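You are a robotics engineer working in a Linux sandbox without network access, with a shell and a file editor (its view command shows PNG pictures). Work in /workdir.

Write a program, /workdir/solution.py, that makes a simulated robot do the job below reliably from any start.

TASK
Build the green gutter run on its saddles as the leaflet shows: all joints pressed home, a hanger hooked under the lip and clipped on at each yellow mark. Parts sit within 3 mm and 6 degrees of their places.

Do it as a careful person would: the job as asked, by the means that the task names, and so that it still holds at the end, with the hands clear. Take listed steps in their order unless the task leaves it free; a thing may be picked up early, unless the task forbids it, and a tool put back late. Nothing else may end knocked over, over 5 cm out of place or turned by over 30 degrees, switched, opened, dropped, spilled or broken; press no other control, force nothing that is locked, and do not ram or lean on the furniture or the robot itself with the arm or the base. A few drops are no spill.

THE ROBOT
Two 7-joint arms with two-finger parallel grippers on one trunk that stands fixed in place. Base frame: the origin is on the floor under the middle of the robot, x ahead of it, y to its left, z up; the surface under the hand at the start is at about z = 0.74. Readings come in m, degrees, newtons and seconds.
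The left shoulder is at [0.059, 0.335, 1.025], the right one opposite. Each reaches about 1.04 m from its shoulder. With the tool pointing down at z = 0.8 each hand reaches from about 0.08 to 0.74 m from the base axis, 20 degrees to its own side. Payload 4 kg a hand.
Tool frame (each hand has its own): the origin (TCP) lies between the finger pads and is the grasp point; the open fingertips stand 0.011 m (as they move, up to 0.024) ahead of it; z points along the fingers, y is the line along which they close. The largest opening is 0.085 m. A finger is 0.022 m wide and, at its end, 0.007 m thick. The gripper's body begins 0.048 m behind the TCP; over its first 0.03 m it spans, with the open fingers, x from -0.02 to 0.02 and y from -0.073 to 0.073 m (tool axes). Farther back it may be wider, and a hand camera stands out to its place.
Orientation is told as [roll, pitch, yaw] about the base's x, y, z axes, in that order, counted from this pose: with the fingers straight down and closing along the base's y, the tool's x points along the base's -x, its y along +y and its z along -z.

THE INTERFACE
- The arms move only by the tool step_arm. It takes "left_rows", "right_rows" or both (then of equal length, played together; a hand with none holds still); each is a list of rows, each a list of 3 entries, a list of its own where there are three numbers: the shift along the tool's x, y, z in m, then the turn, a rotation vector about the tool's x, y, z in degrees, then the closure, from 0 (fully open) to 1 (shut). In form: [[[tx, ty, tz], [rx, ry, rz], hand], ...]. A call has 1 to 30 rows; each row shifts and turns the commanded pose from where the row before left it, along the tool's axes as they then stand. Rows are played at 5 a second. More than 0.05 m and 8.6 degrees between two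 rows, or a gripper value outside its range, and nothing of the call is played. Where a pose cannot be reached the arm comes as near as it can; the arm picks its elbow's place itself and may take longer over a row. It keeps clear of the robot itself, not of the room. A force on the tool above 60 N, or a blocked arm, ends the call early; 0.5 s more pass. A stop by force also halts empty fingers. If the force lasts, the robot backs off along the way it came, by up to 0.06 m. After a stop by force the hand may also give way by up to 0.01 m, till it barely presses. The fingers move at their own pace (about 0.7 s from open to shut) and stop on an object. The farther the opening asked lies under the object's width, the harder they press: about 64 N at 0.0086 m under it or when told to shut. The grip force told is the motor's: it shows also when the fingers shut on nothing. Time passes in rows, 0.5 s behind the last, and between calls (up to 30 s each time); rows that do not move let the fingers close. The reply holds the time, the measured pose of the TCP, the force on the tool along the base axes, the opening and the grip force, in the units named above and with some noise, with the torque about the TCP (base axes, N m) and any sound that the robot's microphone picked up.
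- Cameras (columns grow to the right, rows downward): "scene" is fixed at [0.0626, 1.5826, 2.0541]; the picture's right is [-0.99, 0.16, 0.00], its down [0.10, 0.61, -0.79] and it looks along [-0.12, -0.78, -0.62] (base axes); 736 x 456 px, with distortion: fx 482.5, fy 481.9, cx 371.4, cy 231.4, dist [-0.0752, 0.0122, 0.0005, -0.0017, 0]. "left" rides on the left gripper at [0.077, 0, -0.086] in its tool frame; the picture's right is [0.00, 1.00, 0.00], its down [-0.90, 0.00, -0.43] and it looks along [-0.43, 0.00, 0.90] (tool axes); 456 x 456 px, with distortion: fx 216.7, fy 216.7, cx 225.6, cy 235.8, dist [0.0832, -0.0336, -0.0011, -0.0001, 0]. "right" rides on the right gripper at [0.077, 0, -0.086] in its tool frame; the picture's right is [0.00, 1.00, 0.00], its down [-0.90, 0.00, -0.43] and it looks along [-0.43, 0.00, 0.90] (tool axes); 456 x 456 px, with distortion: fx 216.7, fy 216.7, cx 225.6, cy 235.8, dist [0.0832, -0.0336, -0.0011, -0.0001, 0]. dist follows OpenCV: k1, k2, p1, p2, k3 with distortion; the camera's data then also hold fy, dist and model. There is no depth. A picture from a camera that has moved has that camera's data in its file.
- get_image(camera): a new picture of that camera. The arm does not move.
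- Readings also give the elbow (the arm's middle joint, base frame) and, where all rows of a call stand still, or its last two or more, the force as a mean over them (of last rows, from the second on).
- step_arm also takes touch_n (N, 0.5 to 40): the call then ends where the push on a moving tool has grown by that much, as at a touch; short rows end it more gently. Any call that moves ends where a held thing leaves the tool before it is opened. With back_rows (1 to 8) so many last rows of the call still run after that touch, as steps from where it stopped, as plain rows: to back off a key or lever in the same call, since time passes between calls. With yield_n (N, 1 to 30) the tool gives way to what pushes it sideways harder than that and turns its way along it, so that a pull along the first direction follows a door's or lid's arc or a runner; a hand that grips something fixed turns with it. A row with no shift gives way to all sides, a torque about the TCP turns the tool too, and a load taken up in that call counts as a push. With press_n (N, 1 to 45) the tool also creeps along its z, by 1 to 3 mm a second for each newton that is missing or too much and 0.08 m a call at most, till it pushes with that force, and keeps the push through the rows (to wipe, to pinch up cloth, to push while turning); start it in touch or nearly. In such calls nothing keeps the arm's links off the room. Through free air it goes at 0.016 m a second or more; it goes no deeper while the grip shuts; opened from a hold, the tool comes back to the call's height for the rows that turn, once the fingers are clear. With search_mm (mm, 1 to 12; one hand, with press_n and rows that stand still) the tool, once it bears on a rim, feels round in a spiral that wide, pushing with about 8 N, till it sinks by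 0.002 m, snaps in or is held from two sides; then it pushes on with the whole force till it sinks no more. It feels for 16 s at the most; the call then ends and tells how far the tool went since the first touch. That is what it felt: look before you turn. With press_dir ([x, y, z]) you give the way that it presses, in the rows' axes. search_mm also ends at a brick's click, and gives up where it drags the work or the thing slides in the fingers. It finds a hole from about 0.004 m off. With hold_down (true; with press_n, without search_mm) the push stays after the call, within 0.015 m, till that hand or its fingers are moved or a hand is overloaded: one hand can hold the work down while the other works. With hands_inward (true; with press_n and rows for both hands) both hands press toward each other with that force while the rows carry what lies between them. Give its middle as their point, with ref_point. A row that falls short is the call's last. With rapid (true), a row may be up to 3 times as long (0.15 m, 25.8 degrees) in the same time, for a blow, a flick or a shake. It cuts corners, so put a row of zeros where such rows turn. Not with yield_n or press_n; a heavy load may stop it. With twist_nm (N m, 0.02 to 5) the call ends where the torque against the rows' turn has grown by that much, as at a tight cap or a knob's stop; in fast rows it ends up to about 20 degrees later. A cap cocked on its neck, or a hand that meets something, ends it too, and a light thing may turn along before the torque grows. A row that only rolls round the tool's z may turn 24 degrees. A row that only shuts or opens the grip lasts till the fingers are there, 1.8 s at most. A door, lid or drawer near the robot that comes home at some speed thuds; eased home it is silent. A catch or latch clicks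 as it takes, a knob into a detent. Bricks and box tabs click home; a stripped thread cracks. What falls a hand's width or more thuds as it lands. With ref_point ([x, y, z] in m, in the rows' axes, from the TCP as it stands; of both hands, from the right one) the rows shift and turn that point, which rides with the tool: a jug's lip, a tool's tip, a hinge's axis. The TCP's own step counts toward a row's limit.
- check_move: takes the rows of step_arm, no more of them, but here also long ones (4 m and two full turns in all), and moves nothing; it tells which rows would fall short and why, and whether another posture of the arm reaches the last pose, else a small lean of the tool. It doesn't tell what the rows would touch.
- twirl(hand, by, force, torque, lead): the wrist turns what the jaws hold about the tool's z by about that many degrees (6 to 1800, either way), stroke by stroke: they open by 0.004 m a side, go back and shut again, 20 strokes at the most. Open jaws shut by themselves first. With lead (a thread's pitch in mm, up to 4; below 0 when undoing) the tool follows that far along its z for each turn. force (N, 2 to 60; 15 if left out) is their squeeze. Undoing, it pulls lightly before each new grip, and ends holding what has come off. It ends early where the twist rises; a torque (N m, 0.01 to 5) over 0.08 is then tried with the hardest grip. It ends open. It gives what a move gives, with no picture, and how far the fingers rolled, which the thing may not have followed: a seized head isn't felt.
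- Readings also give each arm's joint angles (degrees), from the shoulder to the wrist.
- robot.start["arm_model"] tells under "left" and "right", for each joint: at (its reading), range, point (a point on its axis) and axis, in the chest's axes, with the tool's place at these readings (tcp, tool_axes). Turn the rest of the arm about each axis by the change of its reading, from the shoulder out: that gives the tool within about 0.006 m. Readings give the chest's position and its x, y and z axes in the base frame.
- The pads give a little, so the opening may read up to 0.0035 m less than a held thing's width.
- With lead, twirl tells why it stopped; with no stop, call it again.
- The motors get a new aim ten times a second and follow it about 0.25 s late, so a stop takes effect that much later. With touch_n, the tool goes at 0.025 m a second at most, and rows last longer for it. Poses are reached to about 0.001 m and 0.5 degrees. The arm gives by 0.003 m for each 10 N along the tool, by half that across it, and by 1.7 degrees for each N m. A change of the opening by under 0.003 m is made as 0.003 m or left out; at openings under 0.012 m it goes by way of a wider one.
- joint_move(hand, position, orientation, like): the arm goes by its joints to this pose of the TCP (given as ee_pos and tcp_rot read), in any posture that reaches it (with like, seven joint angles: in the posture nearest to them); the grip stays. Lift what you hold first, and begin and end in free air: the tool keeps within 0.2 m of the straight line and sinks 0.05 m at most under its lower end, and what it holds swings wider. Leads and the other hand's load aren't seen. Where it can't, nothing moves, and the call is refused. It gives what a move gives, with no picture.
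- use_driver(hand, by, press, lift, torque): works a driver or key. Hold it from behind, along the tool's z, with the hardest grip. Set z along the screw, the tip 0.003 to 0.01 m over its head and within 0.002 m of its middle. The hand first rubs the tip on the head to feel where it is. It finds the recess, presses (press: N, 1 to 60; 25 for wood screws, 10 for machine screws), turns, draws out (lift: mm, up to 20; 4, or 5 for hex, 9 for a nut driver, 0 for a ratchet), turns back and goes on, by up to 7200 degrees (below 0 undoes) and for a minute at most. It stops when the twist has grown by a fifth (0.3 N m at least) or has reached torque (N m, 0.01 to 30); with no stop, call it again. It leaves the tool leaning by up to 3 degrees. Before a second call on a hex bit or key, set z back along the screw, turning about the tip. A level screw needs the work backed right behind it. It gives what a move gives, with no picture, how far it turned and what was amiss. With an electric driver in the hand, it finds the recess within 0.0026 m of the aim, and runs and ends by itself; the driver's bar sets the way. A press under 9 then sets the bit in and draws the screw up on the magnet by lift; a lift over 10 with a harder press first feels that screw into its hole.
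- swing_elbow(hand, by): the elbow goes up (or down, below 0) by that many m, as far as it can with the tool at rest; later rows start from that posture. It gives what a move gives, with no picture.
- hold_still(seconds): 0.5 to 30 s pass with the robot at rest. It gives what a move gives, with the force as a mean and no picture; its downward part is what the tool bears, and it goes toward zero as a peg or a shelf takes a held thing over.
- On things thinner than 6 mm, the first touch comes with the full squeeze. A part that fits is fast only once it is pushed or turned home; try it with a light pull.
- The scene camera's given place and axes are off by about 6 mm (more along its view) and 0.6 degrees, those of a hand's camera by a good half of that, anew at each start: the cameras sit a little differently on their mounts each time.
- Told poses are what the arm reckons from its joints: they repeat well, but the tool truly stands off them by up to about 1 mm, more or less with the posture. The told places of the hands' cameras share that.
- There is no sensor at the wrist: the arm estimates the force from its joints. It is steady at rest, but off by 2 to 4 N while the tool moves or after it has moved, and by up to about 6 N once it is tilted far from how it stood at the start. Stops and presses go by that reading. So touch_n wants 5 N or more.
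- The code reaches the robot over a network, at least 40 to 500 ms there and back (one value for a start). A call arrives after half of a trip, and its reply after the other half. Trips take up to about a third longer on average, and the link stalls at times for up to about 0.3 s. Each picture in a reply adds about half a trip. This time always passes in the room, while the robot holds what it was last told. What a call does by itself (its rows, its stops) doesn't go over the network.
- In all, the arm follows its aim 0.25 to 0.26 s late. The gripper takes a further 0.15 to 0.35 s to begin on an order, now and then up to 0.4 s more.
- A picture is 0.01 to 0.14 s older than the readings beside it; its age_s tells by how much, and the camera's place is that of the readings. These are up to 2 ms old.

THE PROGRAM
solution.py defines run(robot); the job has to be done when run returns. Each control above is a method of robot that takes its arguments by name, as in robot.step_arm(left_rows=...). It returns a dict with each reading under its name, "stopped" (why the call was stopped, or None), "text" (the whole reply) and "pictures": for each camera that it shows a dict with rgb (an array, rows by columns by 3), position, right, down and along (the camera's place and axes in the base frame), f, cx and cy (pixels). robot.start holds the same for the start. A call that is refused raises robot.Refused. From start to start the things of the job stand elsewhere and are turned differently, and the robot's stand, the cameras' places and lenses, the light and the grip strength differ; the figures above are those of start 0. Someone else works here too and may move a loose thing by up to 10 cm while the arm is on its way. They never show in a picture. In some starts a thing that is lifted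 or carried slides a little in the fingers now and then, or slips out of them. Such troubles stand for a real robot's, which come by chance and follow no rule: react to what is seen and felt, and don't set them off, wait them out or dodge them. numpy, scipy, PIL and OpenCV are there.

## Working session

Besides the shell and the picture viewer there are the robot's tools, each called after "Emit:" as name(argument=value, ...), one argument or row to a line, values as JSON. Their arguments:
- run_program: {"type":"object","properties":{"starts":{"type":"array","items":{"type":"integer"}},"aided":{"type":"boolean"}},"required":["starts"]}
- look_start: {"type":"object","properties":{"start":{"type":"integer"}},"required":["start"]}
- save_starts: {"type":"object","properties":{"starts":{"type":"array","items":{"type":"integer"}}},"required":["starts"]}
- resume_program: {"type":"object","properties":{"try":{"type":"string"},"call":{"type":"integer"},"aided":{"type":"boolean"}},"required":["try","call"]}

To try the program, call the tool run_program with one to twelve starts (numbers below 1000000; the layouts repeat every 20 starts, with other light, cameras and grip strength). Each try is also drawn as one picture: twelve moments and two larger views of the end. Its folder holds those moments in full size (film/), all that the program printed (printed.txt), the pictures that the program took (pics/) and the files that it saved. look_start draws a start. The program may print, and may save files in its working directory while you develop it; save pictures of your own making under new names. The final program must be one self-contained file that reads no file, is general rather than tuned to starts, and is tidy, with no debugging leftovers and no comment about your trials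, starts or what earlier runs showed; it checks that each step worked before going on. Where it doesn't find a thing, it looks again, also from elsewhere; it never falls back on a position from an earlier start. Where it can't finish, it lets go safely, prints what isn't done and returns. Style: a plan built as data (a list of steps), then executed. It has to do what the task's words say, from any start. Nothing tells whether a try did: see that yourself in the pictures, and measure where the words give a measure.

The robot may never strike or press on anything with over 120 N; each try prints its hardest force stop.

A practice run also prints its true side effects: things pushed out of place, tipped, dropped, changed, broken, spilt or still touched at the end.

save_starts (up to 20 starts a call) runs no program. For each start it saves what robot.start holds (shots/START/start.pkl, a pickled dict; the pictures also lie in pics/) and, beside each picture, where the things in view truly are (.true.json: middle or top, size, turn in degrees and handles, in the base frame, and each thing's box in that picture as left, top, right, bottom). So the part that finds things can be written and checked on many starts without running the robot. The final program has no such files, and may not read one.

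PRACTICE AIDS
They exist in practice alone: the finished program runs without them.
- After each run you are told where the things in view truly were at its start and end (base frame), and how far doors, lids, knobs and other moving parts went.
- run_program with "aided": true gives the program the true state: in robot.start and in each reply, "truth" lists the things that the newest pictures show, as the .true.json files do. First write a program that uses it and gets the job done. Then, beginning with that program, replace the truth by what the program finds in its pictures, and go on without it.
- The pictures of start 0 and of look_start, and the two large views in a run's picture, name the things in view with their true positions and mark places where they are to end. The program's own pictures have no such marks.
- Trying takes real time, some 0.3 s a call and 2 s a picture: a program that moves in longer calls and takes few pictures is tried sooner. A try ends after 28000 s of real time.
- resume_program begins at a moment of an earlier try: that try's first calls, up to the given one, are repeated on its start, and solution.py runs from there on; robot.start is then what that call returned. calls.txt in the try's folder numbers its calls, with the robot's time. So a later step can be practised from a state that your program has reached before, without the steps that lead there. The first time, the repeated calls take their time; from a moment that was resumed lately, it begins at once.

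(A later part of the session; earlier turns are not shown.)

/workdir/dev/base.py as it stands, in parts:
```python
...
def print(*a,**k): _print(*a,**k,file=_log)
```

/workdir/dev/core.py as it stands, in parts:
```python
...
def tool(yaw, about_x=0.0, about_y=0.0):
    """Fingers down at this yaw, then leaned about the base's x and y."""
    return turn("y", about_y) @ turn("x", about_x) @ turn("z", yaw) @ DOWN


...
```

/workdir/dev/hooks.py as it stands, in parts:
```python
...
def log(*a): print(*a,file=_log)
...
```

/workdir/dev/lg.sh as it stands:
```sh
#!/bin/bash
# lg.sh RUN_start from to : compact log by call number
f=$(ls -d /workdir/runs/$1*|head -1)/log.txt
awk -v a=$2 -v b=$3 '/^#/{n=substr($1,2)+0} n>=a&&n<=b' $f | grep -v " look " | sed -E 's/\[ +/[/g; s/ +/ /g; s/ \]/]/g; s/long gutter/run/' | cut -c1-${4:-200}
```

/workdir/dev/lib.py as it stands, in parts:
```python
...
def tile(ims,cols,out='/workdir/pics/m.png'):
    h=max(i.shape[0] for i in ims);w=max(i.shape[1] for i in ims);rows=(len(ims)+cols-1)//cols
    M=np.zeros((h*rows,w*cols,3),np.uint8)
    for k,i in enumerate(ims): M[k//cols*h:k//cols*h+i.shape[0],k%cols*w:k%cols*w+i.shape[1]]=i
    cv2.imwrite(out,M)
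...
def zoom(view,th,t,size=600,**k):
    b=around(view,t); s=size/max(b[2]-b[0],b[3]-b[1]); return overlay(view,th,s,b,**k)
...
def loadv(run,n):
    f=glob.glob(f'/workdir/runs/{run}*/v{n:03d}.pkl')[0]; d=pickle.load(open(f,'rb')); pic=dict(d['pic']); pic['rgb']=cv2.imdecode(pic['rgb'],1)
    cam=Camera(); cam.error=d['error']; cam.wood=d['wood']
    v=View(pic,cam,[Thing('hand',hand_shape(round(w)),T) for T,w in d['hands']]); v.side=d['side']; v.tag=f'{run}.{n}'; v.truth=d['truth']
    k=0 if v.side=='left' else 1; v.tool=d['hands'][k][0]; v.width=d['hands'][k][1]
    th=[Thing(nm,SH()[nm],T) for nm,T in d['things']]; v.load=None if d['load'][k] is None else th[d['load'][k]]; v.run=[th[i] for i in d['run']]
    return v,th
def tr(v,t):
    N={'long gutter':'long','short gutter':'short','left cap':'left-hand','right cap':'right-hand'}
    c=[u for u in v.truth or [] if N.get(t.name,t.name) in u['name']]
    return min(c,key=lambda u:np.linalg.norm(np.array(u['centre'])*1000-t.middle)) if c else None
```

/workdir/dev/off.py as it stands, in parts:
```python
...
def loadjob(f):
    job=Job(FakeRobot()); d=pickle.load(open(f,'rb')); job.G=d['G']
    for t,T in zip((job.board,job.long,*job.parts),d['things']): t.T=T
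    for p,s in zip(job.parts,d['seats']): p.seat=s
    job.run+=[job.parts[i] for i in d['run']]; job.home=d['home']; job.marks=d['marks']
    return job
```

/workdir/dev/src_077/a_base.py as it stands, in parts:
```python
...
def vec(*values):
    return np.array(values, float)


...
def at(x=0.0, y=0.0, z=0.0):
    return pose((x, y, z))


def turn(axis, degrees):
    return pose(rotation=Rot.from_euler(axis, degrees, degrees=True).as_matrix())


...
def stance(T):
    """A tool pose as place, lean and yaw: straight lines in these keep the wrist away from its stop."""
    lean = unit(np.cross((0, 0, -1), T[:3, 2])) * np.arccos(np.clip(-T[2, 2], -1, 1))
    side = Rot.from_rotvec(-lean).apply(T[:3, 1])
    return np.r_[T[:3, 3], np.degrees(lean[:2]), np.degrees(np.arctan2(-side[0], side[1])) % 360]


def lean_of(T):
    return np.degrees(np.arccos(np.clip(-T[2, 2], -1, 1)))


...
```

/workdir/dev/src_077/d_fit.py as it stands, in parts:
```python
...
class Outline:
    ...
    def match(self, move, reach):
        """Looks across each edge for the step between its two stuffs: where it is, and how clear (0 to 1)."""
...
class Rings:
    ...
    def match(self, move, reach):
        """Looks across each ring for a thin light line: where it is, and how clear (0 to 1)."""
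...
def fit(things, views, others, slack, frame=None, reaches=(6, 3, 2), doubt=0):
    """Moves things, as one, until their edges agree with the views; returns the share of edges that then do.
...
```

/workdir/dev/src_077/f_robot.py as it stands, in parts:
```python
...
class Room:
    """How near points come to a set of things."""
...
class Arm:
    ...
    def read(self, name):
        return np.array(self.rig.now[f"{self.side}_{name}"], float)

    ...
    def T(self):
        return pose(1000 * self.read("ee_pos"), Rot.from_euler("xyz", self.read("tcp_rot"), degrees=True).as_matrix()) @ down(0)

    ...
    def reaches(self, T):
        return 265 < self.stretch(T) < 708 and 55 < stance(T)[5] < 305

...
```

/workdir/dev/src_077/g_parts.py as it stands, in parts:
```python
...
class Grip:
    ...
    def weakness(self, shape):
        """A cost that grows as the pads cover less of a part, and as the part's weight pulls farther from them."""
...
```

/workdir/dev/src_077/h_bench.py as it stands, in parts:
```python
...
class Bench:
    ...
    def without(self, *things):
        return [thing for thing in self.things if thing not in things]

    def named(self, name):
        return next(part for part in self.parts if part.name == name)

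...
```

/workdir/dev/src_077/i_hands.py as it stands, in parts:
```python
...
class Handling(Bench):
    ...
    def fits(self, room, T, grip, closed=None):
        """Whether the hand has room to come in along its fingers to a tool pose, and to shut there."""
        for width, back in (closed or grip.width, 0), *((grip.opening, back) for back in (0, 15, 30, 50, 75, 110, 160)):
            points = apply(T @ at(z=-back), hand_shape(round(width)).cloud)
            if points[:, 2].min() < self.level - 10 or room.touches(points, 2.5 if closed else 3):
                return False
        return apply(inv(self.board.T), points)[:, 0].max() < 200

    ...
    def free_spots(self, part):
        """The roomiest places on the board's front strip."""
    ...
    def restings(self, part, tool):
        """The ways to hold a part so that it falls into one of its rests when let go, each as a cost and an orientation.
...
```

```bash
cd /workdir; cat > /tmp/a.py <<'E'
exec(open('/workdir/dev/lib.py').read())
ims=[]
for run,n in (('083_start313',322),('083_start313',382)):
    v,th=loadv(run,n); cap=[t for t in th if t.name=='right cap'][0]
    print(tr(v,cap))
    fit(v.run[:3],[v],th,vec(1.5,2.5,.01,.001,.001,.3))
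    b=cap.T
    r=fit([cap],[v],th,vec(3,.2,4,.2,4,.2),reaches=(9,5,3,2)); print(r,cap.middle,Rot.from_matrix(cap.T[:3,:3]).as_euler('xyz',degrees=True))
    ims.append(zoom(v,th,cap,700,match=True,only=['right cap'],gain=1.5))
tile(ims,2)
E
python3 /tmp/a.py; cat src/d_fit.py | sed -n 1,175p
```

```text
{'name': 'green right-hand end cap', 'centre': [0.519, -0.29, 0.83], 'size': [0.137, 0.095, 0.015], 'yaw': 0.0, 'tilt': 90, 'foot_top_z': [0.782, 0.878]}
0.6778544334347468 [ 520.01 -290.53  830.74] [-0.02 -1.65  0.  ]
{'name': 'green right-hand end cap', 'centre': [0.521, -0.286, 0.829], 'size': [0.137, 0.095, 0.015], 'yaw': 0.0, 'tilt': 90, 'foot_top_z': [0.782, 0.877]}
0.6814745865789744 [ 521.83 -285.99  830.36] [-0.03 -2.13  0.2 ]

# ---------------------------------------------------------------- fitting shapes to pictures

# Usual tone of each stuff next to the board's wood (light, warm, green), and its spread.
TONE = np.array([(-0.1, 0, 0), (-0.75, -0.5, 0.21), (-0.48, -0.5, -0.08), (0.25, -0.46, -0.06), (-0.1, -0.33, -0.05),
                 (0.2, -0.42, -0.06), (-1.1, -0.42, -0.06), (0, -0.15, 0.08), (-1.15, -0.46, -0.07), (-0.15, -0.43, -0.06)])
SPREAD = np.array([(0.3, 0.06, 0.015), (0.4, 0.2, 0.05), (0.25, 0.07, 0.015), (0.3, 0.07, 0.015), (0.3, 0.1, 0.02),
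                   (0.35, 0.06, 0.015), (0.35, 0.1, 0.03), (0.3, 0.1, 0.03), (0.25, 0.08, 0.02), (1.0, 0.1, 0.03)])


class Thing:
    def __init__(self, name, shape, T=None):
        self.name, self.shape, self.T = name, shape, T

    @property
    def middle(self):
        return apply(self.T, self.shape.middle)


def cast(eye, rays, things):
    """The stuff that each ray meets first, at which multiple of its length, and the number of that thing."""
    rays = rays.astype(np.float32)
    stuff, depth, owner = np.full(len(rays), ELSE), np.full(len(rays), np.inf, np.float32), np.full(len(rays), -1)
    for number, thing in enumerate(things):
        shape, back = thing.shape, inv(thing.T)
        corners, local = shape.faces - apply(back, eye), (rays @ back[:3, :3].T).astype(np.float32)
        low, high = (f(corners, axis=(0, 1)) / (local + 1e-9) for f in (np.min, np.max))
        near = np.flatnonzero(np.maximum(low, high).min(axis=1) >= np.minimum(low, high).max(axis=1).clip(0) - 1e-3)
        if not len(near):
            continue
        height = np.einsum("ij,ij->i", corners[:, 0], shape.normals)
        walls = unit(np.cross(corners, np.roll(corners, -1, axis=1))) * np.sign(height)[:, None, None]
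        inside = np.ones((len(near), len(corners)), bool)
        for side in range(4):
            inside &= local[near] @ walls[:, side].T.astype(np.float32) >= -1e-4
        ray, face = np.nonzero(inside & (np.abs(height) > 1e-3))
        ray = near[ray]
        far = height[face] / np.einsum("ij,ij->i", local[ray], shape.normals[face])
        far[shape.stuff[face, 0] == WOOD] *= 1.015  # what lies flat on wood is seen in front of it
        order = np.argsort(-far)
        order = order[(far[order] > 0.05) & (far[order] < depth[ray[order]])]
        ray, face = ray[order], face[order]
        depth[ray], owner[ray], stuff[ray] = far[order], number, shape.stuff[face, (height[face] > 0).astype(int)]
    return stuff, depth, owner


class Outline:
    """The points of a thing's edges that a view should show, with the stuff on either side of each."""

    def __init__(self, view, thing, others):
        self.view = view
        scene, eye = [thing, *others, *view.near], view.T[:3, 3]
        points, tangents = apply(thing.T, thing.shape.edge), thing.shape.tangent @ thing.T[:3, :3].T
        uv = view.pixels(points)
        along = view.pixels(points + 0.5 * tangents) - uv
        kept = np.flatnonzero(view.shows(uv, 5) & (np.linalg.norm(along, axis=1) > 0.08))
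        rays = points[kept] - eye
        aside = unit(np.cross(rays, tangents[kept])) * np.linalg.norm(rays, axis=1)[:, None] / view.lens[0, 0]
        stuff, depth, owner = (np.reshape(a, (2, -1)) for a in cast(eye, np.r_[rays - 0.1 * aside, rays + 0.1 * aside], scene))
        a, b = stuff
        sharp = np.linalg.norm((TONE[b] - TONE[a]) / np.hypot(SPREAD[a], SPREAD[b]), axis=1) > 1.3
        good = sharp & (depth.min(axis=0) > 0.99) & (owner == 0).any(axis=0)
        kept, rays, aside, stuff = kept[good], rays[good], aside[good], stuff[:, good]
        wide = cast(eye, np.r_[rays - 2 * aside, rays + 2 * aside], scene)[0].reshape(2, -1)
        good = (wide == stuff).all(axis=0)
        self.index = kept = kept[good]
        self.points, self.stuff = points[kept], stuff[:, good]
        normals = unit(along[kept]) @ np.array([[0, 1], [-1, 0]])
        toward = view.pixels(points[kept] + aside[good]) - uv[kept]
        self.normals = normals * np.sign(np.sum(normals * toward, axis=1))[:, None]

    def match(self, move, reach):
        """Looks across each edge for the step between its two stuffs: where it is, and how clear (0 to 1)."""
        uv = self.view.pixels(apply(move, self.points))
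        steps = np.arange(-2 * reach - 4, 2 * reach + 5) / 2
        a, b = self.stuff
        gap = TONE[b] - TONE[a]
        axis = gap / (SPREAD[a] ** 2 + SPREAD[b] ** 2)
        axis /= np.sum(axis * gap, axis=1)[:, None]
        tones = sample(self.view.tones, uv[:, None] + steps[:, None] * self.normals[:, None])
        level = np.einsum("nsk,nk->ns", tones - TONE[a][:, None], axis).clip(-0.3, 1.3)
        rise = (level[:, 8:] + level[:, 6:-2] - level[:, 2:-6] - level[:, :-8]) / 2
        best = np.argmax(rise * (1 - 0.3 * (steps[4:-4] / reach) ** 2), axis=1)
        clear = rise[np.arange(len(best)), best].clip(0, 1)
        uv = uv + steps[4 + best, None] * self.normals
        colours = sample(self.view.rgb, uv[:, None] + np.linspace(-2, 2, 9)[:, None] * self.normals[:, None])
        change = colours[:, -1] - colours[:, 0]
        share = np.einsum("nsk,nk->ns", colours - colours[:, :1], change) / (np.sum(change ** 2, axis=1)[:, None] + 1)
        finer = 2 - (share.clip(0, 1).sum(axis=1) - 0.5) / 2
        return uv + finer.clip(-1, 1)[:, None] * self.normals, clear


class Rings:
    """The points of a cage's wire rings that a view should show. They serve in place of its outline."""

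    def __init__(self, view, thing, others):
        self.view, eye, a = view, view.T[:3, 3], np.linspace(0, 2 * np.pi, 48, endpoint=False)
        points, ahead = (apply(thing.T, [(r * np.cos(b), r * np.sin(b), z) for r, z in thing.shape.rings for b in a + by])
                         for by in (0, 0.01))

        def seen(places):
            return view.shows(view.pixels(places), 5) & (cast(eye, places - eye, [*others, *view.near])[1] > 0.99)

        kept, inside = seen(points), apply(thing.T, thing.shape.cloud[::3] * (0.8, 0.8, 0.9) + (0, 0, 4))
        self.points = points[kept]
        self.normals = unit(view.pixels(ahead) - view.pixels(points))[kept] @ np.array([[0, 1], [-1, 0]])
        mesh = sample(view.mesh, view.pixels(inside))[seen(inside)]
        self.trust = np.clip(np.percentile(mesh, 30) / 0.012 - 0.8, 0, 1) if len(mesh) else 0.0  # rings count only on a mesh

    def match(self, move, reach):
        """Looks across each ring for a thin light line: where it is, and how clear (0 to 1)."""
        uv, steps = self.view.pixels(apply(move, self.points)), np.arange(-4 * reach - 10, 4 * reach + 11) / 4
        across = uv[:, None] + steps[:, None] * self.normals[:, None]
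        level = sum(sample(self.view.blue, across + by * self.normals[:, None, ::-1] * (1, -1)) for by in (-1.5, 0, 1.5)) / 3
        ridge = level[:, 10:-10] - 0.7 * np.maximum(level[:, 20:], level[:, :-20]) - 0.3 * np.minimum(level[:, 20:], level[:, :-20])
        best = np.argmax(ridge * (1 - 0.3 * (steps[10:-10] / reach) ** 2), axis=1)
        return uv + steps[10 + best, None] * self.normals, self.trust * (ridge[np.arange(len(best)), best] / 0.12).clip(0, 1)


def fit(things, views, others, slack, frame=None, reaches=(6, 3, 2), doubt=0):
    """Moves things, as one, until their edges agree with the views; returns the share of edges that then do.

    slack tells how far they may be from where they were thought to be: along and about the frame's axes.
    doubt is a number of edge points that count as disagreeing, so that a few good ones prove nothing."""
    frame = pose(things[0].middle) if frame is None else frame
    slack, x = np.r_[slack[:3], np.radians(slack[3:])], np.zeros(6)
    scene = [*things, *(other for other in others if other not in things)]
    for reach in reaches:
        outlines = [(Rings if thing.shape.rings else Outline)(view, thing, [other for other in scene if other is not thing])
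                    for view in views for thing in things]
        outlines, undo = [o for o in outlines if len(o.points)], inv(frame @ screw(x))
        if not outlines:
            return 0.0
        for _ in range(2):
            found = [o.match(frame @ screw(x) @ undo, reach) for o in outlines]
            clear = np.concatenate([c for _, c in found])

            def gaps(six):
                move = frame @ screw(six) @ undo
                return np.concatenate([np.sum((o.view.pixels(apply(move, o.points)) - uv) * o.normals, axis=1)
                                       for o, (uv, _) in zip(outlines, found)])

            gap = gaps(x)
            slope = np.column_stack([(gaps(x + 1e-4 * e) - gap) / 1e-4 for e in np.eye(6)])
            step = np.zeros(6)
            for spread in np.geomspace(reach, reach / 3, 5):
                weight = 0.3 * (clear - 0.2).clip(0) / (1 + ((gap + slope @ step) / spread) ** 2) ** 2
                step = -np.linalg.solve(slope.T * weight @ slope + np.diag(slack ** -2),
                                        slope.T @ (weight * gap) + x / slack ** 2)
            x, gap = x + step, gap + slope @ step
        for thing in things:
            thing.T = frame @ screw(x) @ undo @ thing.T
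    fit.n = len(gap)  # DEV
    across, agree = unit(slope[:, :3]), (clear > 0.4) & (np.abs(gap) < 1.2)
    shares = eigh(across.T * agree @ across + 0.5 * np.eye(3), across.T @ across + (2 + doubt) * np.eye(3), eigvals_only=True)
    return float(shares[:2].mean() ** (0.65 if things[0].shape.rings else 1))  # much of a ring is always lost in the mesh


def best_fit(things, starts, views, others, slack, enough=0.7, **how):
    """Fits from several starting poses and keeps the best."""
    tried = []
    for start in starts:
        for thing, T in zip(things, start):
            thing.T = T
        tried.append((fit(things, views, others, slack, **how), [thing.T for thing in things]))
        if tried[-1][0] > enough:
            break
    best_fit.all = [round(a, 2) for a, _ in tried]  # DEV
    agree, poses = max(tried, key=lambda entry: entry[0])
    for thing, T in zip(things, poses):
        thing.T = T
    return agree


def yellow_marks(gutter, views, others):
```

View /workdir/pics/m.png

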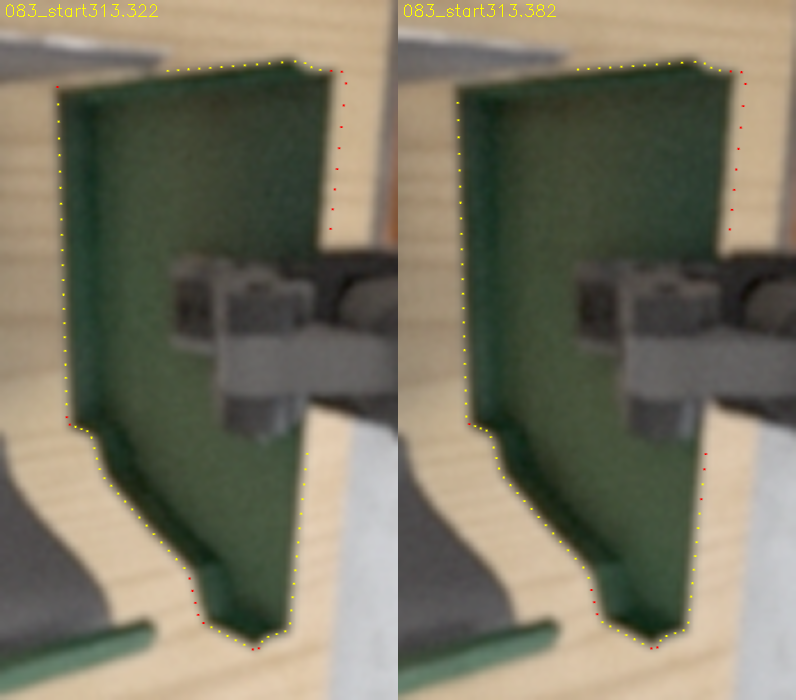

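```bash
cd /workdir; cat > /tmp/a.py <<'E'
exec(open('/workdir/dev/lib.py').read())
import re
ims=[]
def views_of(run):
    L=open(glob.glob(f'/workdir/runs/{run}/log.txt')[0]).read().split('\n'); n=0; out=[]
    for i,l in enumerate(L):
        m=re.match(r'#(\d+) look',l)
        if m: n=int(m[1])
        if l.strip().startswith('best') and ' cap ' in l and 'moved' in l: out.append((n,'right cap' if 'right cap' in l else 'left cap'))
    return out
for run in ('083_start313','083_start311','077_start301','078_start304','083_start332','083_start315'):
  for n,name in views_of(run)[:3]:
    v,th=loadv(run,n); cap=[t for t in th if t.name==name][0]
    fit(v.run[:3],[v],th,vec(1.5,2.5,.01,.001,.001,.3))
    b=cap.T; t=np.array(tr(v,cap)['centre'])*1000
    s=f'{run} {n} {name[0]} '
    for slack in (vec(3,.2,4,.2,4,.2),vec(3,2,4,2,4,1)):
        cap.T=b
        r=fit([cap],[v],th,slack,reaches=(9,5,3,2)); s+=f' | {r:.2f} {cap.middle-t} {Rot.from_matrix(cap.T[:3,:3]).as_euler("xyz",degrees=True)}'
    print(s)
    if name=='right cap' and len(ims)<4 and n!=382:
        cap.T=b; fit([cap],[v],th,vec(3,.2,4,.2,4,.2),reaches=(9,5,3,2))
        ims.append(zoom(v,th,cap,600,match=True,only=['right cap'],gain=1.5))
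tile(ims,4)
E
python3 /tmp/a.py; grep -n "def cap_shape" -A12 src/b_shapes.py; grep -n "^SLEEVE\|^PROFILE\|^[A-Z_]* = " src/b_shapes.py | cut -c1-220
```

```text
083_start313 292 l  | 0.77 [ 0.27  0.72 -1.64] [-0.07 -0.54 -0.2 ] | 0.77 [ 0.23  0.77 -1.56] [ 0.57 -0.49 -0.24]
083_start313 322 r  | 0.68 [ 1.01 -0.53  0.74] [-0.02 -1.65  0.  ] | 0.77 [ 0.43 -2.18 -1.84] [-1.4  -0.17  0.23]
083_start313 382 r  | 0.68 [0.83 0.01 1.36] [-0.03 -2.13  0.2 ] | 0.78 [ 0.46 -1.56 -1.17] [-1.35 -0.78  0.44]
083_start311 272 l  | 0.81 [-0.17  0.02 -0.43] [-0.47 -0.16 -0.1 ] | 0.81 [-0.23  0.11 -0.36] [ 0.22 -0.03 -0.06]
083_start311 302 r  | 0.77 [0.59 0.07 0.49] [ 0.07  0.22 -0.19] | 0.80 [ 0.39 -0.67 -0.18] [-0.71  0.59 -0.14]
077_start301 262 l  | 0.74 [ 1.39 -0.11 -1.36] [ 0.02 -0.52  0.09] | 0.75 [ 1.38  0.97 -1.81] [ 1.   -0.47  0.03]
077_start301 293 r  | 0.67 [-0.37 -0.32 -1.5 ] [-0.01 -1.01  0.01] | 0.78 [-0.67 -0.84 -3.22] [-1.25 -0.28  0.28]
078_start304 267 l  | 0.80 [0.96 0.39 0.37] [-0.17 -0.17  0.11] | 0.80 [0.9  0.5  0.38] [ 0.47 -0.04  0.18]
078_start304 298 r  | 0.70 [0.54 0.18 0.34] [-0.31 -1.02 -0.09] | 0.78 [ 0.2  -0.73 -1.44] [-1.56 -0.18  0.15]
083_start332 281 l  | 0.77 [ 1.31  0.44 -2.14] [-0.17 -0.16 -0.08] | 0.80 [ 1.24  0.04 -1.54] [ 0.54 -0.    0.02]
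083_start332 313 r  | 0.79 [ 1.59  0.22 -0.95] [-0.13 -0.77  0.4 ] | 0.79 [ 1.43 -0.21 -1.38] [-1.1  -0.45  0.4 ]
083_start315 288 l  | 0.80 [ 1.55 -1.08 -1.64] [ 0.44 -0.52 -0.19] | 0.80 [ 1.51 -1.54 -0.95] [ 1.07 -0.48 -0.15]
083_start315 319 r  | 0.79 [-0.4  -0.33 -1.06] [-0.03 -0.39  0.09] | 0.81 [-0.63 -0.29 -1.09] [-1.06  0.14  0.16]
111:def cap_shape(inward):
112-    """Its plate lies at y = 0."""
113-    ring = [*SLEEVE, SLEEVE[0]]
114-    return Shape(skin([section([(0, 70)] * len(ring), 0), section(ring, 0)], GREEN),
115-                 skin([section(SLEEVE, 0), section(SLEEVE, 9.7 * inward), section(FLARE, 14 * inward)], GREEN))
116-
117-
118-def hanger_shape():
119-    bolt = lathe([(0, -2.75), (3.4, -2.75), (3.4, 2.75), (1.9, 2.75), (1.9, 85), (0, 85)], BLACK, 8)
120-    return Shape(sheet(STRAP, -11.2, 11.2, METAL), moved(at(-28.7, 0, 35.7) @ turn("y", 107.4), bolt), spacing=3)
121-
122-
123-def outlet_shape():
81:GUTTER = [(64.5, 89.5), (62.5, 83), (62.5, 0.5), (-19, 0), (-20, 12), (-30.5, 16.5), (-35.5, 23.5), (-40.5, 35),
83:SLEEVE = [(66, 89.5), (66, -3.5), (-23, -3.5), (-23, 10), (-35, 15), (-52, 60), (-65.5, 65.5), (-65, 87.5)]
84:FLARE = [(67.2, 90), (67.2, -4.2), (-24.3, -4.2), (-24.3, 9), (-36, 14.7), (-54, 59), (-67, 65), (-67, 89.8)]
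85:STRAP = [(-57.2, 22.1), (-62.3, 15.4), (-58.3, 5.4), (0.9, -0.6), (13.4, 27.9), (24.8, 26.3), (39, 21.7), (45.7, 1.9),
87:TUBE = [(21, 0), (22.8, 0), (23.9, 31), (29.3, 31), (29.3, 33), (22.5, 33), (21, 0)]
88:CAGE = [(0, 0), (18.1, 0.5), (20.1, 18), (26.5, 22.6), (27.3, 55.7), (7.3, 75.5), (0, 75.5)]
```

View /workdir/pics/m.png

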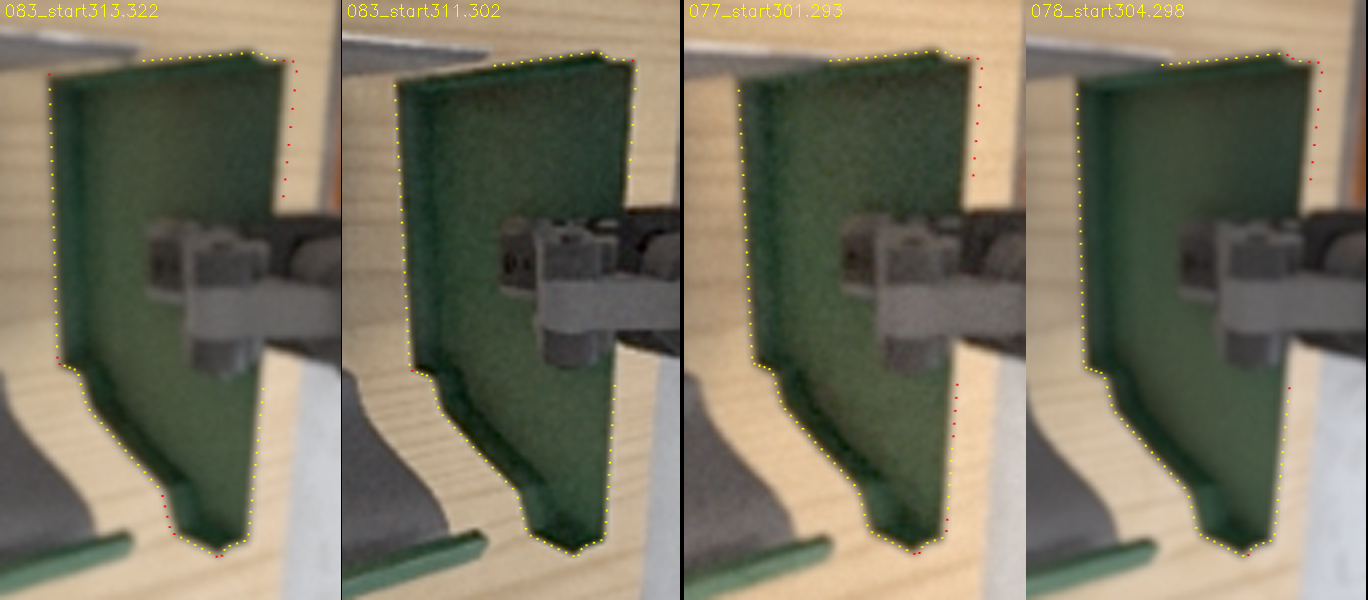

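```bash
cd /workdir; dev/lg.sh 083_start313 462 512 170 | grep -v "^ fit"
```

```text
#462 [857] R[18.1 -472.5 77.2][0.4 -0.1 180.5] F[-2 -2 -1] w19.5 d0.6 
#463 [859] R[18.5 -472. 35.2][0.4 -0.1 180.5] F[-3 -2 0] w19.5 d0.1 
#464 [861] R[18.5 -472. 35.4][0.4 -0.1 180.5] F[-3 -2 0] w2.3 d0.2 
#465 [866] R[16.6 -398. 65.][-0.1 0. 180.] F[-3 -4 1] w2.3 d0.4 
#466 [869] L[-32.1 -268.7 197.6][-37.7 0.2 180.1] F[0 1 2] w85.1 d1.9 
 best 0.67 n95 [0.67] right cap [0.6 -392.2 42.1] [-0.1 -1.3 0.] moved[0.8 -0. 2.5] err[1.6 -0.2 0.1] y0.0 t90
--- hold ['left'] real 1565
#468 [873] L[14.4 160.3 120.7][-0.2 -0. 180.1] F[-1 0 -1] w85.1 d1.9 
#470 [875] L[13.8 160.3 120.1][-0.2 -0. 180.1] F[-1 0 0] w19.5 d0.8 
#471 [876] L[15.1 160.1 125.2][-0.2 -0.1 180.1] F[0 1 -2] w19.5 d0.7 
#472 [877] L[16.2 159.8 125.][-0.2 -0. 180.1] F[0 0 -1] w19.5 d0.6 
#473 [880] L[15.2 160.4 76.6][0.2 0.2 179.8] F[0 0 1] w19.5 d0.7 
#474 [881] L[15.3 160.7 76.7][0.1 0.2 179.9] F[0 0 1] w2.3 d0.7 
#475 [882] R[16.8 -375.5 61.8][-0.2 1.3 180.4] F[-2 -3 -2] w2.3 d0.7 
#476 [884] R[16.7 -375.6 62.8][-0.2 1.2 179.8] F[-2 -4 0] w2.3 d0.6 
#477 [886] R[17.7 -356.1 63.3][0.1 1. 179.5] F[2 0 0] w2.3 d1.5 
#478 [887] R[17.5 -356.2 66.5][0. 0.8 179.6] F[1 3 -2] w2.3 d1.1 
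--- squeeze ['right cap'] real 1601
#479 [888] L[16.4 160.8 76.6][0.3 0.2 179.9] F[-1 7 1] w2.3 d4.6 R[17.5 -355.9 66.6][-0.2 0.8 179.6] F[1 -3 -2] w2.3 d4.5 
#480 [890] L[16.2 160.6 76.8][0.4 0.4 180.1] F[-1 10 2] w2.3 d7.2 R[17.8 -355.8 66.8][-0.3 1.1 179.8] F[0 -7 -1] w2.3 d7.2 
#481 [891] L[16.4 160.5 76.9][0.5 0.5 180.2] F[-2 15 2] w2.3 d10.2 R[18. -355.8 66.7][-0.3 1.3 179.9] F[0 -11 -1] w2.3 d10.2 
#482 [892] L[16.4 160.5 76.9][0.6 0.4 180.2] F[-1 18 2] w2.3 d12.7 R[18.1 -355.9 66.5][-0.4 1.3 179.9] F[1 -14 -1] w2.3 d12.9 
#483 [894] L[16.6 159.7 77.3][0.8 0.4 180.3] F[-1 23 2] w2.6 d15.5 R[18.1 -355.4 66.6][-0.3 1.3 179.8] F[0 -20 0] w2.3 d16.0 heard: snap
#484 [895] L[16.9 159.6 77.1][0.5 0.3 180.] F[-1 1 0] w2.3 d0.4 R[17.9 -356. 66.6][-0.1 1.2 179.8] F[1 1 -2] w2.3 d0.6 
#485 [896] R[18. -356. 66.4][-0.1 1.1 179.8] F[0 2 -1] w2.3 d0.6 
#486 [898] R[18. -355.7 66.7][-0.1 1.2 179.3] F[-2 1 0] w14.9 d0.5 
#487 [899] L[16.7 159.3 77.1][1.1 0.6 180.] F[-1 -1 0] w14.9 d0.5 
#488 [901] L[16.9 159.7 137.8][1.1 0.6 180.] F[-1 2 -2] w14.9 d0.5 R[18.6 -355.5 138.6][-0.1 1.1 179.3] F[-2 2 -1] w14.9 d1.1 
=== set the run in its place on the saddles (state 488)
--- centre_run [] real 1634
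--- inspect [] real 1634
#489 [903] L[-113.8 148.6 166.4][0.2 -24.9 180.3] F[-2 -1 -1] w14.9 d1.3 R[-115.8 -200. 166.8][0. -25. 180.3] F[0 2 2] w14.9 d1.6 
#492 [906] L[-32.6 59.4 199.7][0.1 -0.2 180.4] F[0 2 -1] w14.9 d0.8 R[-33.2 -340.7 199.1][-0.1 0.2 180.4] F[-1 2 1] w14.9 d1.2 
--- hold ['left'] real 1641
#495 [910] L[-32.7 59.6 199.8][0.1 -0.3 180.4] F[0 2 -1] w84.8 d0.8 
#496 [914] L[63.7 67.5 114.][-0.1 0. 269.8] F[-1 0 -2] w84.8 d0.5 
#498 [916] L[63.8 67.6 114.4][-0.1 -0.1 269.8] F[-1 0 -2] w18.5 d0.4 
#499 [918] L[64.5 67.3 117.1][-0.1 -0.1 269.8] F[-2 1 -1] w18.5 d0.4 
#500 [920] L[64.1 68.1 68.9][-0.1 -0.1 269.8] F[-2 1 -1] w18.5 d0.6 
#501 [922] L[64.2 68.1 68.9][-0.1 -0.1 269.9] F[-1 1 -1] w2.3 d0.5 
--- hold ['right'] real 1652
#502 [923] R[-33.3 -340.4 199.1][-0.1 0.1 180.3] F[-2 4 0] w85.1 d1.2 
#503 [927] R[61.5 -312.1 113.1][-0.2 0.3 269.9] F[-1 3 0] w85.1 d1.2 
#505 [930] R[61.5 -312.3 113.1][-0.2 0.3 269.9] F[-1 3 0] w18.5 d0.2 
#506 [930] R[62.8 -311.7 117.1][0.2 -0.3 269.9] F[-1 3 0] w18.5 d0.2 
#507 [933] R[62.5 -312.2 69.4][-0.4 -0.1 269.9] F[-1 2 2] w18.5 d0.5 
#508 [934] R[63.2 -312.4 69.3][-0.4 -0.1 269.9] F[1 2 1] w2.3 d0.8 heard: pop
!!! hold Trouble a joint has come apart
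!!! centre_run Trouble a joint has come apart
--- recover [] real 1678
#509 [936] L[64.2 68.1 68.9][-0.1 -0.1 269.9] F[0 0 0] w18.2 d0.1 
#510 [938] L[64.5 67.9 139.1][-0.1 -0.1 269.9] F[-1 -1 -2] w18.2 d0.6 
#511 [939] R[62.1 -312.3 69.3][-0.3 0. 269.7] F[-2 3 2] w18.2 d1.1 
#512 [940] R[62.6 -311.5 139.5][-0.3 0. 269.7] F[-2 1 -1] w18.2 d0.7 
```

```bash
cd /workdir; for d in runs/083_* runs/078_* runs/077_*; do echo -n "$(basename $d):$(awk '/=== set the run/{p=1} p&&/--- hold/{n++} END{print n+0}' $d/log.txt) "; done; echo; dev/lg.sh 083_start313 527 582 190 | grep -v "^ fit.* run "
```

```text
083_start311:2 083_start313:2 083_start314:2 083_start315:2 083_start316:4 083_start332:2 078_start302:0 078_start304:2 078_start305:2 078_start306:0 078_start307:2 078_start308:2 078_start309:2 078_start310:2 078_start311:0 078_start312:2 077_start17:2 077_start200:4 077_start301:2 077_start303:2 
 fit 0.99 n924 board [-69.3 -100.2 -20.5] [0. 0. -0.1] moved[0.1 0.2 -0.] 
=== press on the right cap (state 527)
--- put_cap ['right cap'] real 1715
--- take [] real 1715
--- seek ['right cap'] real 1715
#528 [971] R[-0.9 -344.5 176.9][-10.1 0.1 269.8] F[0 2 -1] w85.1 d0.6 
#530 [976] R[-118.8 -350.7 141.3][0.1 -25. 180.2] F[-2 3 0] w85.1 d1.0 
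#532 [979] R[3.9 -350. 175.9][0.5 9.9 180.2] F[-3 2 0] w85.1 d0.8 
#534 [982] R[-0.7 -355.4 176.5][9.7 0.2 89.8] F[-1 4 1] w85.1 d0.4 
 best 0.08 n433 [0.08, 0.03, 0.03, 0.03, 0.08, 0.06, 0.08, 0.05] right cap [-13.3 -394.3 10.1] [0. -0. -134.7] err[-16.3 7.7 28.1] y1.0 t166
 best 0.78 n395 [0.03, 0.18, 0.11, 0.08, 0.13, 0.14, 0.18, 0.1, 0.78] right cap [2.2 -401.9 -18.] [74.8 -0.8 0.4] moved[15.5 -7.6 -28.1] err[-0.8 0.1 0.] y1.0 t166
--- free_up ['right cap'] real 1740
--- relay ['right cap'] real 1740
#536 can_pass right True [67.7 -402.9 8.4 -0.2 -0.8 270.4] [-98.5 -413. -5.7 15. -0. 269.9]
#537 [1005] R[67.2 -402.2 52.8][-0.1 -0.8 270.5] F[0 1 1] w85.1 d0.8 
 fit 0.72 n84 right cap [2.4 -401.9 -18.] [74.8 -0.7 0.1] moved[0.3 0.1 0.] err[-0.6 0.1 0.] y1.0 t166
#539 [1007] R[67.3 -402.3 53.3][-0.1 -0.9 270.5] F[0 1 1] w17.2 d0.5 
#540 [1008] R[67.3 -403.2 50.6][-0.1 -0.8 270.] F[0 2 0] w17.2 d0.3 
#541 [1010] R[68.1 -403.4 8.8][-0.1 -0.8 270.] F[-2 4 0] w17.2 d0.5 
#542 [1012] R[68.3 -403.1 9.7][-0.2 -0.6 269.8] F[-2 3 3] w3.6 d1.4 
#543 [1015] R[68.3 -411.5 16.7][-0.2 -0.5 269.9] F[-2 5 2] w3.3 d1.4 
--- set_down ['right'] real 1767
#544 [1020] R[-97.7 -413.4 50.7][14.9 -0.1 270.] F[-1 1 0] w2.3 d0.8 
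#545 [1023] R[-98.7 -413.4 -2.9][14.8 0.6 269.9] F[-1 2 3] w3.6 d3.5 stopped in row 3 (right hand): the force on the tool changed by as much as was asked; the 
#546 [1024] R[-98.7 -413.4 -2.8][14.8 0.6 269.9] F[-2 2 3] w3.6 d0.1 
#547 [1025] R[-98.8 -413.4 -2.8][14.7 0.1 270.] F[-2 2 0] w16.8 d0.1 
#548 [1027] R[-98.1 -436.5 84.2][14.7 0.3 269.9] F[0 2 -1] w16.8 d0.6 
--- inspect [] real 1782
#549 [1032] L[-113.6 151.3 167.5][0.1 -24.9 179.7] F[-1 0 -1] w85.1 d1.5 R[-112.9 -200.3 167.2][-0.1 -24.7 180.1] F[-2 1 1] w16.8 d1.4 
#552 [1035] L[-32.4 59.9 199.8][0.3 -0. 179.8] F[-1 0 -2] w85.1 d0.6 R[-31.1 -341.2 199.2][0.1 0.3 180.] F[-2 2 3] w16.8 d2.2 
 fit 0.99 n910 board [-69.3 -100.3 -20.5] [0. 0. -0.1] moved[0. -0.1 -0.] 
--- seek ['right cap'] real 1789
#555 [1039] R[-31.4 -340.7 199.4][-0. 0.2 180.1] F[-2 2 3] w85.1 d1.6 
#556 [1043] R[-164.1 -400.8 176.6][-10.1 0.3 270.] F[-1 3 2] w85.1 d1.1 
#558 [1047] R[-252. -404.7 172.7][0. -15.1 180.1] F[-1 3 3] w85.1 d0.9 
#560 [1049] R[-159.2 -405.3 176.9][0.4 10. 180.1] F[-3 2 0] w85.1 d0.7 
#562 [1053] R[-165.2 -410.2 177.][9.9 -0.2 89.7] F[-2 0 -1] w85.1 d0.7 
 best 0.05 n468 [0.05, 0.01, 0.02, 0.03, 0.03, 0.01] right cap [-212.8 -418.3 10.1] [0. 0. 62.] err[-47.8 -12.3 39.1] y1.0 t180
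 best 0.75 n486 [0.75] right cap [-165.7 -406. -29.2] [88.6 -0.6 0.6] moved[47.1 12.3 -39.4] err[-0.7 0. -0.2] y1.0 t180
--- free_up ['right cap'] real 1809
--- relay ['right cap'] real 1809
#564 can_pass right True [-100. -406.7 -3.5 -1.4 -0.6 90.6] [-98.4 -407.1 -5. 0. 0. 89.9]
#565 [1066] R[-100.9 -405.3 40.6][-1.4 -0.5 90.7] F[-1 2 2] w85.1 d1.0 
 fit 0.79 n107 right cap [-165.7 -405.7 -29.2] [88.6 -0.5 0.6] moved[0. 0.3 0.] err[-0.7 0.3 -0.2] y1.0 t180
#567 [1068] R[-101. -405.3 41.][-1.4 -0.6 90.7] F[-1 2 2] w17.2 d0.4 
#568 [1070] R[-100.1 -405.4 38.6][-1.4 -0.5 90.7] F[-2 1 1] w17.2 d0.3 
#569 [1072] R[-99.7 -407.1 -3.7][-1.4 -0.5 90.7] F[0 2 2] w17.2 d0.7 
#570 [1073] R[-99.7 -407.2 -3.3][-1.5 -0.3 90.7] F[0 2 3] w3.6 d0.9 
--- set_down ['right'] real 1822
#571 [1075] R[-98.5 -408.1 50.4][-0.3 -0.1 90.] F[-1 3 0] w2.3 d0.3 
#572 [1078] R[-98.9 -408.4 -4.1][0. 0.8 90.] F[2 2 2] w3.6 d2.7 stopped in row 3 (right hand): the force on the tool changed by as much as was asked; the 
#573 [1079] R[-98.9 -408.5 -4.][0. 0.7 90.] F[1 2 2] w3.3 d0.1 
#574 [1080] R[-99.1 -408.4 -4.][-0.1 0.3 90.] F[0 2 0] w16.8 d0.2 
#575 [1082] R[-97.8 -408.5 86.6][0. 0.5 90.] F[-2 4 -1] w16.8 d1.1 
--- inspect [] real 1834
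#576 [1087] L[-113.9 150.9 167.3][0.3 -25. 179.8] F[0 -1 1] w85.1 d1.1 R[-113.7 -200.1 167.1][0.1 -24.8 179.9] F[-2 1 -1] w16.8 d0.6 
#579 [1090] L[-33.6 60.3 199.8][0.3 -0.2 179.8] F[-1 0 0] w85.1 d1.7 R[-31.3 -341.2 200.][0.2 0.1 180.] F[0 3 -1] w16.8 d1.7 
 fit 0.99 n913 board [-69.2 -100.4 -20.5] [0. 0. -0.1] moved[0. -0.1 -0.] 
--- seek ['right cap'] real 1842
#582 [1094] R[-31.7 -340.8 200.][0.2 0. 180.] F[0 3 -1] w85.1 d1.1 
```

```bash
cd /workdir; cat dev/off.py; ls runs/083_start313/s*.pkl | tail -6; cat dev/force.py | head -50
```

```text
exec(open('/workdir/dev/lib.py').read())
class FakeRobot:
    class Refused(Exception): pass
    def __init__(self):
        self.start=pickle.load(open(sorted(glob.glob('/workdir/shots/*/start.pkl'))[0],'rb'))
def loadjob(f):
    job=Job(FakeRobot()); d=pickle.load(open(f,'rb')); job.G=d['G']
    for t,T in zip((job.board,job.long,*job.parts),d['things']): t.T=T
    for p,s in zip(job.parts,d['seats']): p.seat=s
    job.run+=[job.parts[i] for i in d['run']]; job.home=d['home']; job.marks=d['marks']
    return job
runs/083_start313/s363.pkl
runs/083_start313/s449.pkl
runs/083_start313/s488.pkl
runs/083_start313/s527.pkl
runs/083_start313/s638.pkl
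runs/083_start313/s929.pkl

# ---- forced drops: FORCE = {start_key: [(part name, share of the way, tilt about x, tilt about y)]}
class F: todo=None
_travel=Bench.travel
def travel(self,arm,goal,sag=0):
    if F.todo is None: F.todo=list(pick_force(self))
    hit=next((f for f in F.todo if arm.load and f[0]==arm.load.name and f[1]!='under'),None)
    if hit and not sag:
        F.todo.remove(hit); name,share,tx,ty=hit
        way=self.way(arm,goal); a,b=stance(way[0]),stance(way[-2] if len(way)>1 else way[-1])
        s=a+(b-a)*share; s[3:5]+=(tx,ty); s[2]+=0.6*np.hypot(tx,ty)
        arm.go(way[0],from_stance(s),speed=150); log('FORCED DROP',hit)
        part=arm.load; arm.load=None; arm.jaws(OPEN); arm.load=part; arm.aim,arm.trail=arm.T,[]
        raise arm.lose()
    return _travel(self,arm,goal,sag)
Bench.travel=travel
_slide=Job.slide_on
def slide_on(self,arm,place):
    hit=next((f for f in F.todo or [] if f[0]==arm.load.name and f[1]=='under'),None)
    if hit:
        arm.go(at(z=-9)@arm.aim,at(z=-9)@self.tool_for(arm,place),speed=30)
        F.todo.remove(hit); log('FORCED DROP',hit); part=arm.load; arm.load=None; arm.jaws(18); arm.load=part
        raise arm.lose()
    _slide(self,arm,place)
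Job.slide_on=slide_on
```

```bash
cd /workdir; cat > /tmp/a.py <<'E'
exec(open('/workdir/dev/off.py').read())
job=loadjob('runs/083_start313/s638.pkl'); cap=job.named('right cap'); print(cap.T, cap.middle-job.G)
if cap.T is None: cap.T=at(*(job.G+(-165,-406,-36)))@turn('x',90)@at(0,0,-43)
room=Room(job.without(cap)); whole=Room(job.things); spots=job.free_spots(cap)
for grip in cap.pinches:
    T=cap.T@grip.tool
    if lean_of(T)>60: continue
    rs=[r for r in job.restings(cap,grip.tool) if r[1] is None]
    if not rs: continue
    L=job.board.T@cap.slot@grip.tool
    if grip.weakness(cap.shape)>=90: continue
    print(grip.tool[:3,3],f'w{grip.weakness(cap.shape):.0f}',stance(T)[3:],stance(L)[3:],[ (a.reaches(T),a.reaches(L)) for a in job.rig.arms][1],job.fits(room,T,grip),job.fits(whole,T,grip,grip.width+8),job.fits(room,L,grip))
E
python3 /tmp/a.py | sed -E 's/ +/ /g; s/True/T/g; s/False/F/g' | head -70
```

```text
[[ 1. 0.01 -0. 355.44]
 [ -0. -0. -1. -262.14]
 [ -0.01 1. -0. 753.08]
 [ 0. 0. 0. 1. ]] [-164.46 -405.06 -28. ]
[66. 10.41 46.41] w8 [45.12 0.39 89.65] [-45. 0.07 89.91] (np.T_, np.T_) F F F
[66. 10.41 46.41] w8 [ 45.12 0.39 269.65] [-45. 0.07 269.91] (np.T_, np.T_) F F F
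[66. 10.73 46. ] w10 [30.12 0.49 89.74] [-60. 0.09 89.91] (np.T_, np.T_) F F F
[66. 10.73 46. ] w10 [ 30.12 0.49 269.74] [-60. 0.09 269.91] (np.T_, np.T_) F F F
[66. 10.41 71.41] w15 [45.12 0.39 89.65] [-45. 0.07 89.91] (np.T_, np.T_) F F F
[66. 10.41 71.41] w15 [ 45.12 0.39 269.65] [-45. 0.07 269.91] (np.T_, np.T_) F F F
[66. 10.73 71. ] w16 [30.12 0.49 89.74] [-60. 0.09 89.91] (np.T_, np.T_) F F F
[66. 10.73 71. ] w16 [ 30.12 0.49 269.74] [-60. 0.09 269.91] (np.T_, np.T_) F F F
[66. 16.07 52.07] w11 [45.12 0.39 89.65] [-45. 0.07 89.91] (np.T_, np.T_) F F F
[66. 16.07 52.07] w11 [ 45.12 0.39 269.65] [-45. 0.07 269.91] (np.T_, np.T_) F F F
[66. 17.66 50. ] w13 [30.12 0.49 89.74] [-60. 0.09 89.91] (np.T_, np.T_) F F F
[66. 17.66 50. ] w13 [ 30.12 0.49 269.74] [-60. 0.09 269.91] (np.T_, np.T_) F F F
[66. 16.07 77.07] w17 [45.12 0.39 89.65] [-45. 0.07 89.91] (np.T_, np.T_) F F F
[66. 16.07 77.07] w17 [ 45.12 0.39 269.65] [-45. 0.07 269.91] (np.T_, np.T_) F F F
[66. 17.66 75. ] w18 [30.12 0.49 89.74] [-60. 0.09 89.91] (np.T_, np.T_) F F F
[66. 17.66 75. ] w18 [ 30.12 0.49 269.74] [-60. 0.09 269.91] (np.T_, np.T_) F F F
[66. 21.02 57.02] w16 [45.12 0.39 89.65] [-45. 0.07 89.91] (np.T_, np.T_) F F F
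[66. 21.02 57.02] w16 [ 45.12 0.39 269.65] [-45. 0.07 269.91] (np.T_, np.T_) F F F
[66. 23.72 53.5 ] w17 [30.12 0.49 89.74] [-60. 0.09 89.91] (np.T_, np.T_) F F F
[66. 23.72 53.5 ] w17 [ 30.12 0.49 269.74] [-60. 0.09 269.91] (np.T_, np.T_) F F F
[66. 21.02 82.02] w21 [45.12 0.39 89.65] [-45. 0.07 89.91] (np.T_, np.T_) F F F
[66. 21.02 82.02] w21 [ 45.12 0.39 269.65] [-45. 0.07 269.91] (np.T_, np.T_) F F F
[66. 23.72 78.5 ] w23 [30.12 0.49 89.74] [-60. 0.09 89.91] (np.T_, np.T_) F F F
[66. 23.72 78.5 ] w23 [ 30.12 0.49 269.74] [-60. 0.09 269.91] (np.T_, np.T_) F F F
[66. 25.26 61.26] w24 [45.12 0.39 89.65] [-45. 0.07 89.91] (np.T_, np.T_) F F F
[66. 25.26 61.26] w24 [ 45.12 0.39 269.65] [-45. 0.07 269.91] (np.T_, np.T_) F F F
[66. 28.92 56.5 ] w28 [30.12 0.49 89.74] [-60. 0.09 89.91] (np.T_, np.T_) T F F
[66. 28.92 56.5 ] w28 [ 30.12 0.49 269.74] [-60. 0.09 269.91] (np.T_, np.T_) T F F
[66. 25.26 86.26] w29 [45.12 0.39 89.65] [-45. 0.07 89.91] (np.T_, np.T_) F F F
[66. 25.26 86.26] w29 [ 45.12 0.39 269.65] [-45. 0.07 269.91] (np.T_, np.T_) F F F
[66. 28.92 81.5 ] w31 [30.12 0.49 89.74] [-60. 0.09 89.91] (np.T_, np.T_) T F F
[66. 28.92 81.5 ] w31 [ 30.12 0.49 269.74] [-60. 0.09 269.91] (np.T_, np.T_) T F F
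[66. 28.8 64.8] w38 [45.12 0.39 89.65] [-45. 0.07 89.91] (np.T_, np.T_) T T F
[66. 28.8 64.8] w38 [ 45.12 0.39 269.65] [-45. 0.07 269.91] (np.T_, np.T_) T T F
[66. 33.25 59. ] w52 [30.12 0.49 89.74] [-60. 0.09 89.91] (np.T_, np.T_) T T F
[66. 33.25 59. ] w52 [ 30.12 0.49 269.74] [-60. 0.09 269.91] (np.T_, np.T_) T T F
[66. 28.8 89.8] w40 [45.12 0.39 89.65] [-45. 0.07 89.91] (np.T_, np.T_) T T F
[66. 28.8 89.8] w40 [ 45.12 0.39 269.65] [-45. 0.07 269.91] (np.T_, np.T_) T T F
[66. 33.25 84. ] w57 [30.12 0.49 89.74] [-60. 0.09 89.91] (np.T_, np.T_) T T F
[66. 33.25 84. ] w57 [ 30.12 0.49 269.74] [-60. 0.09 269.91] (np.T_, np.T_) T T F
```

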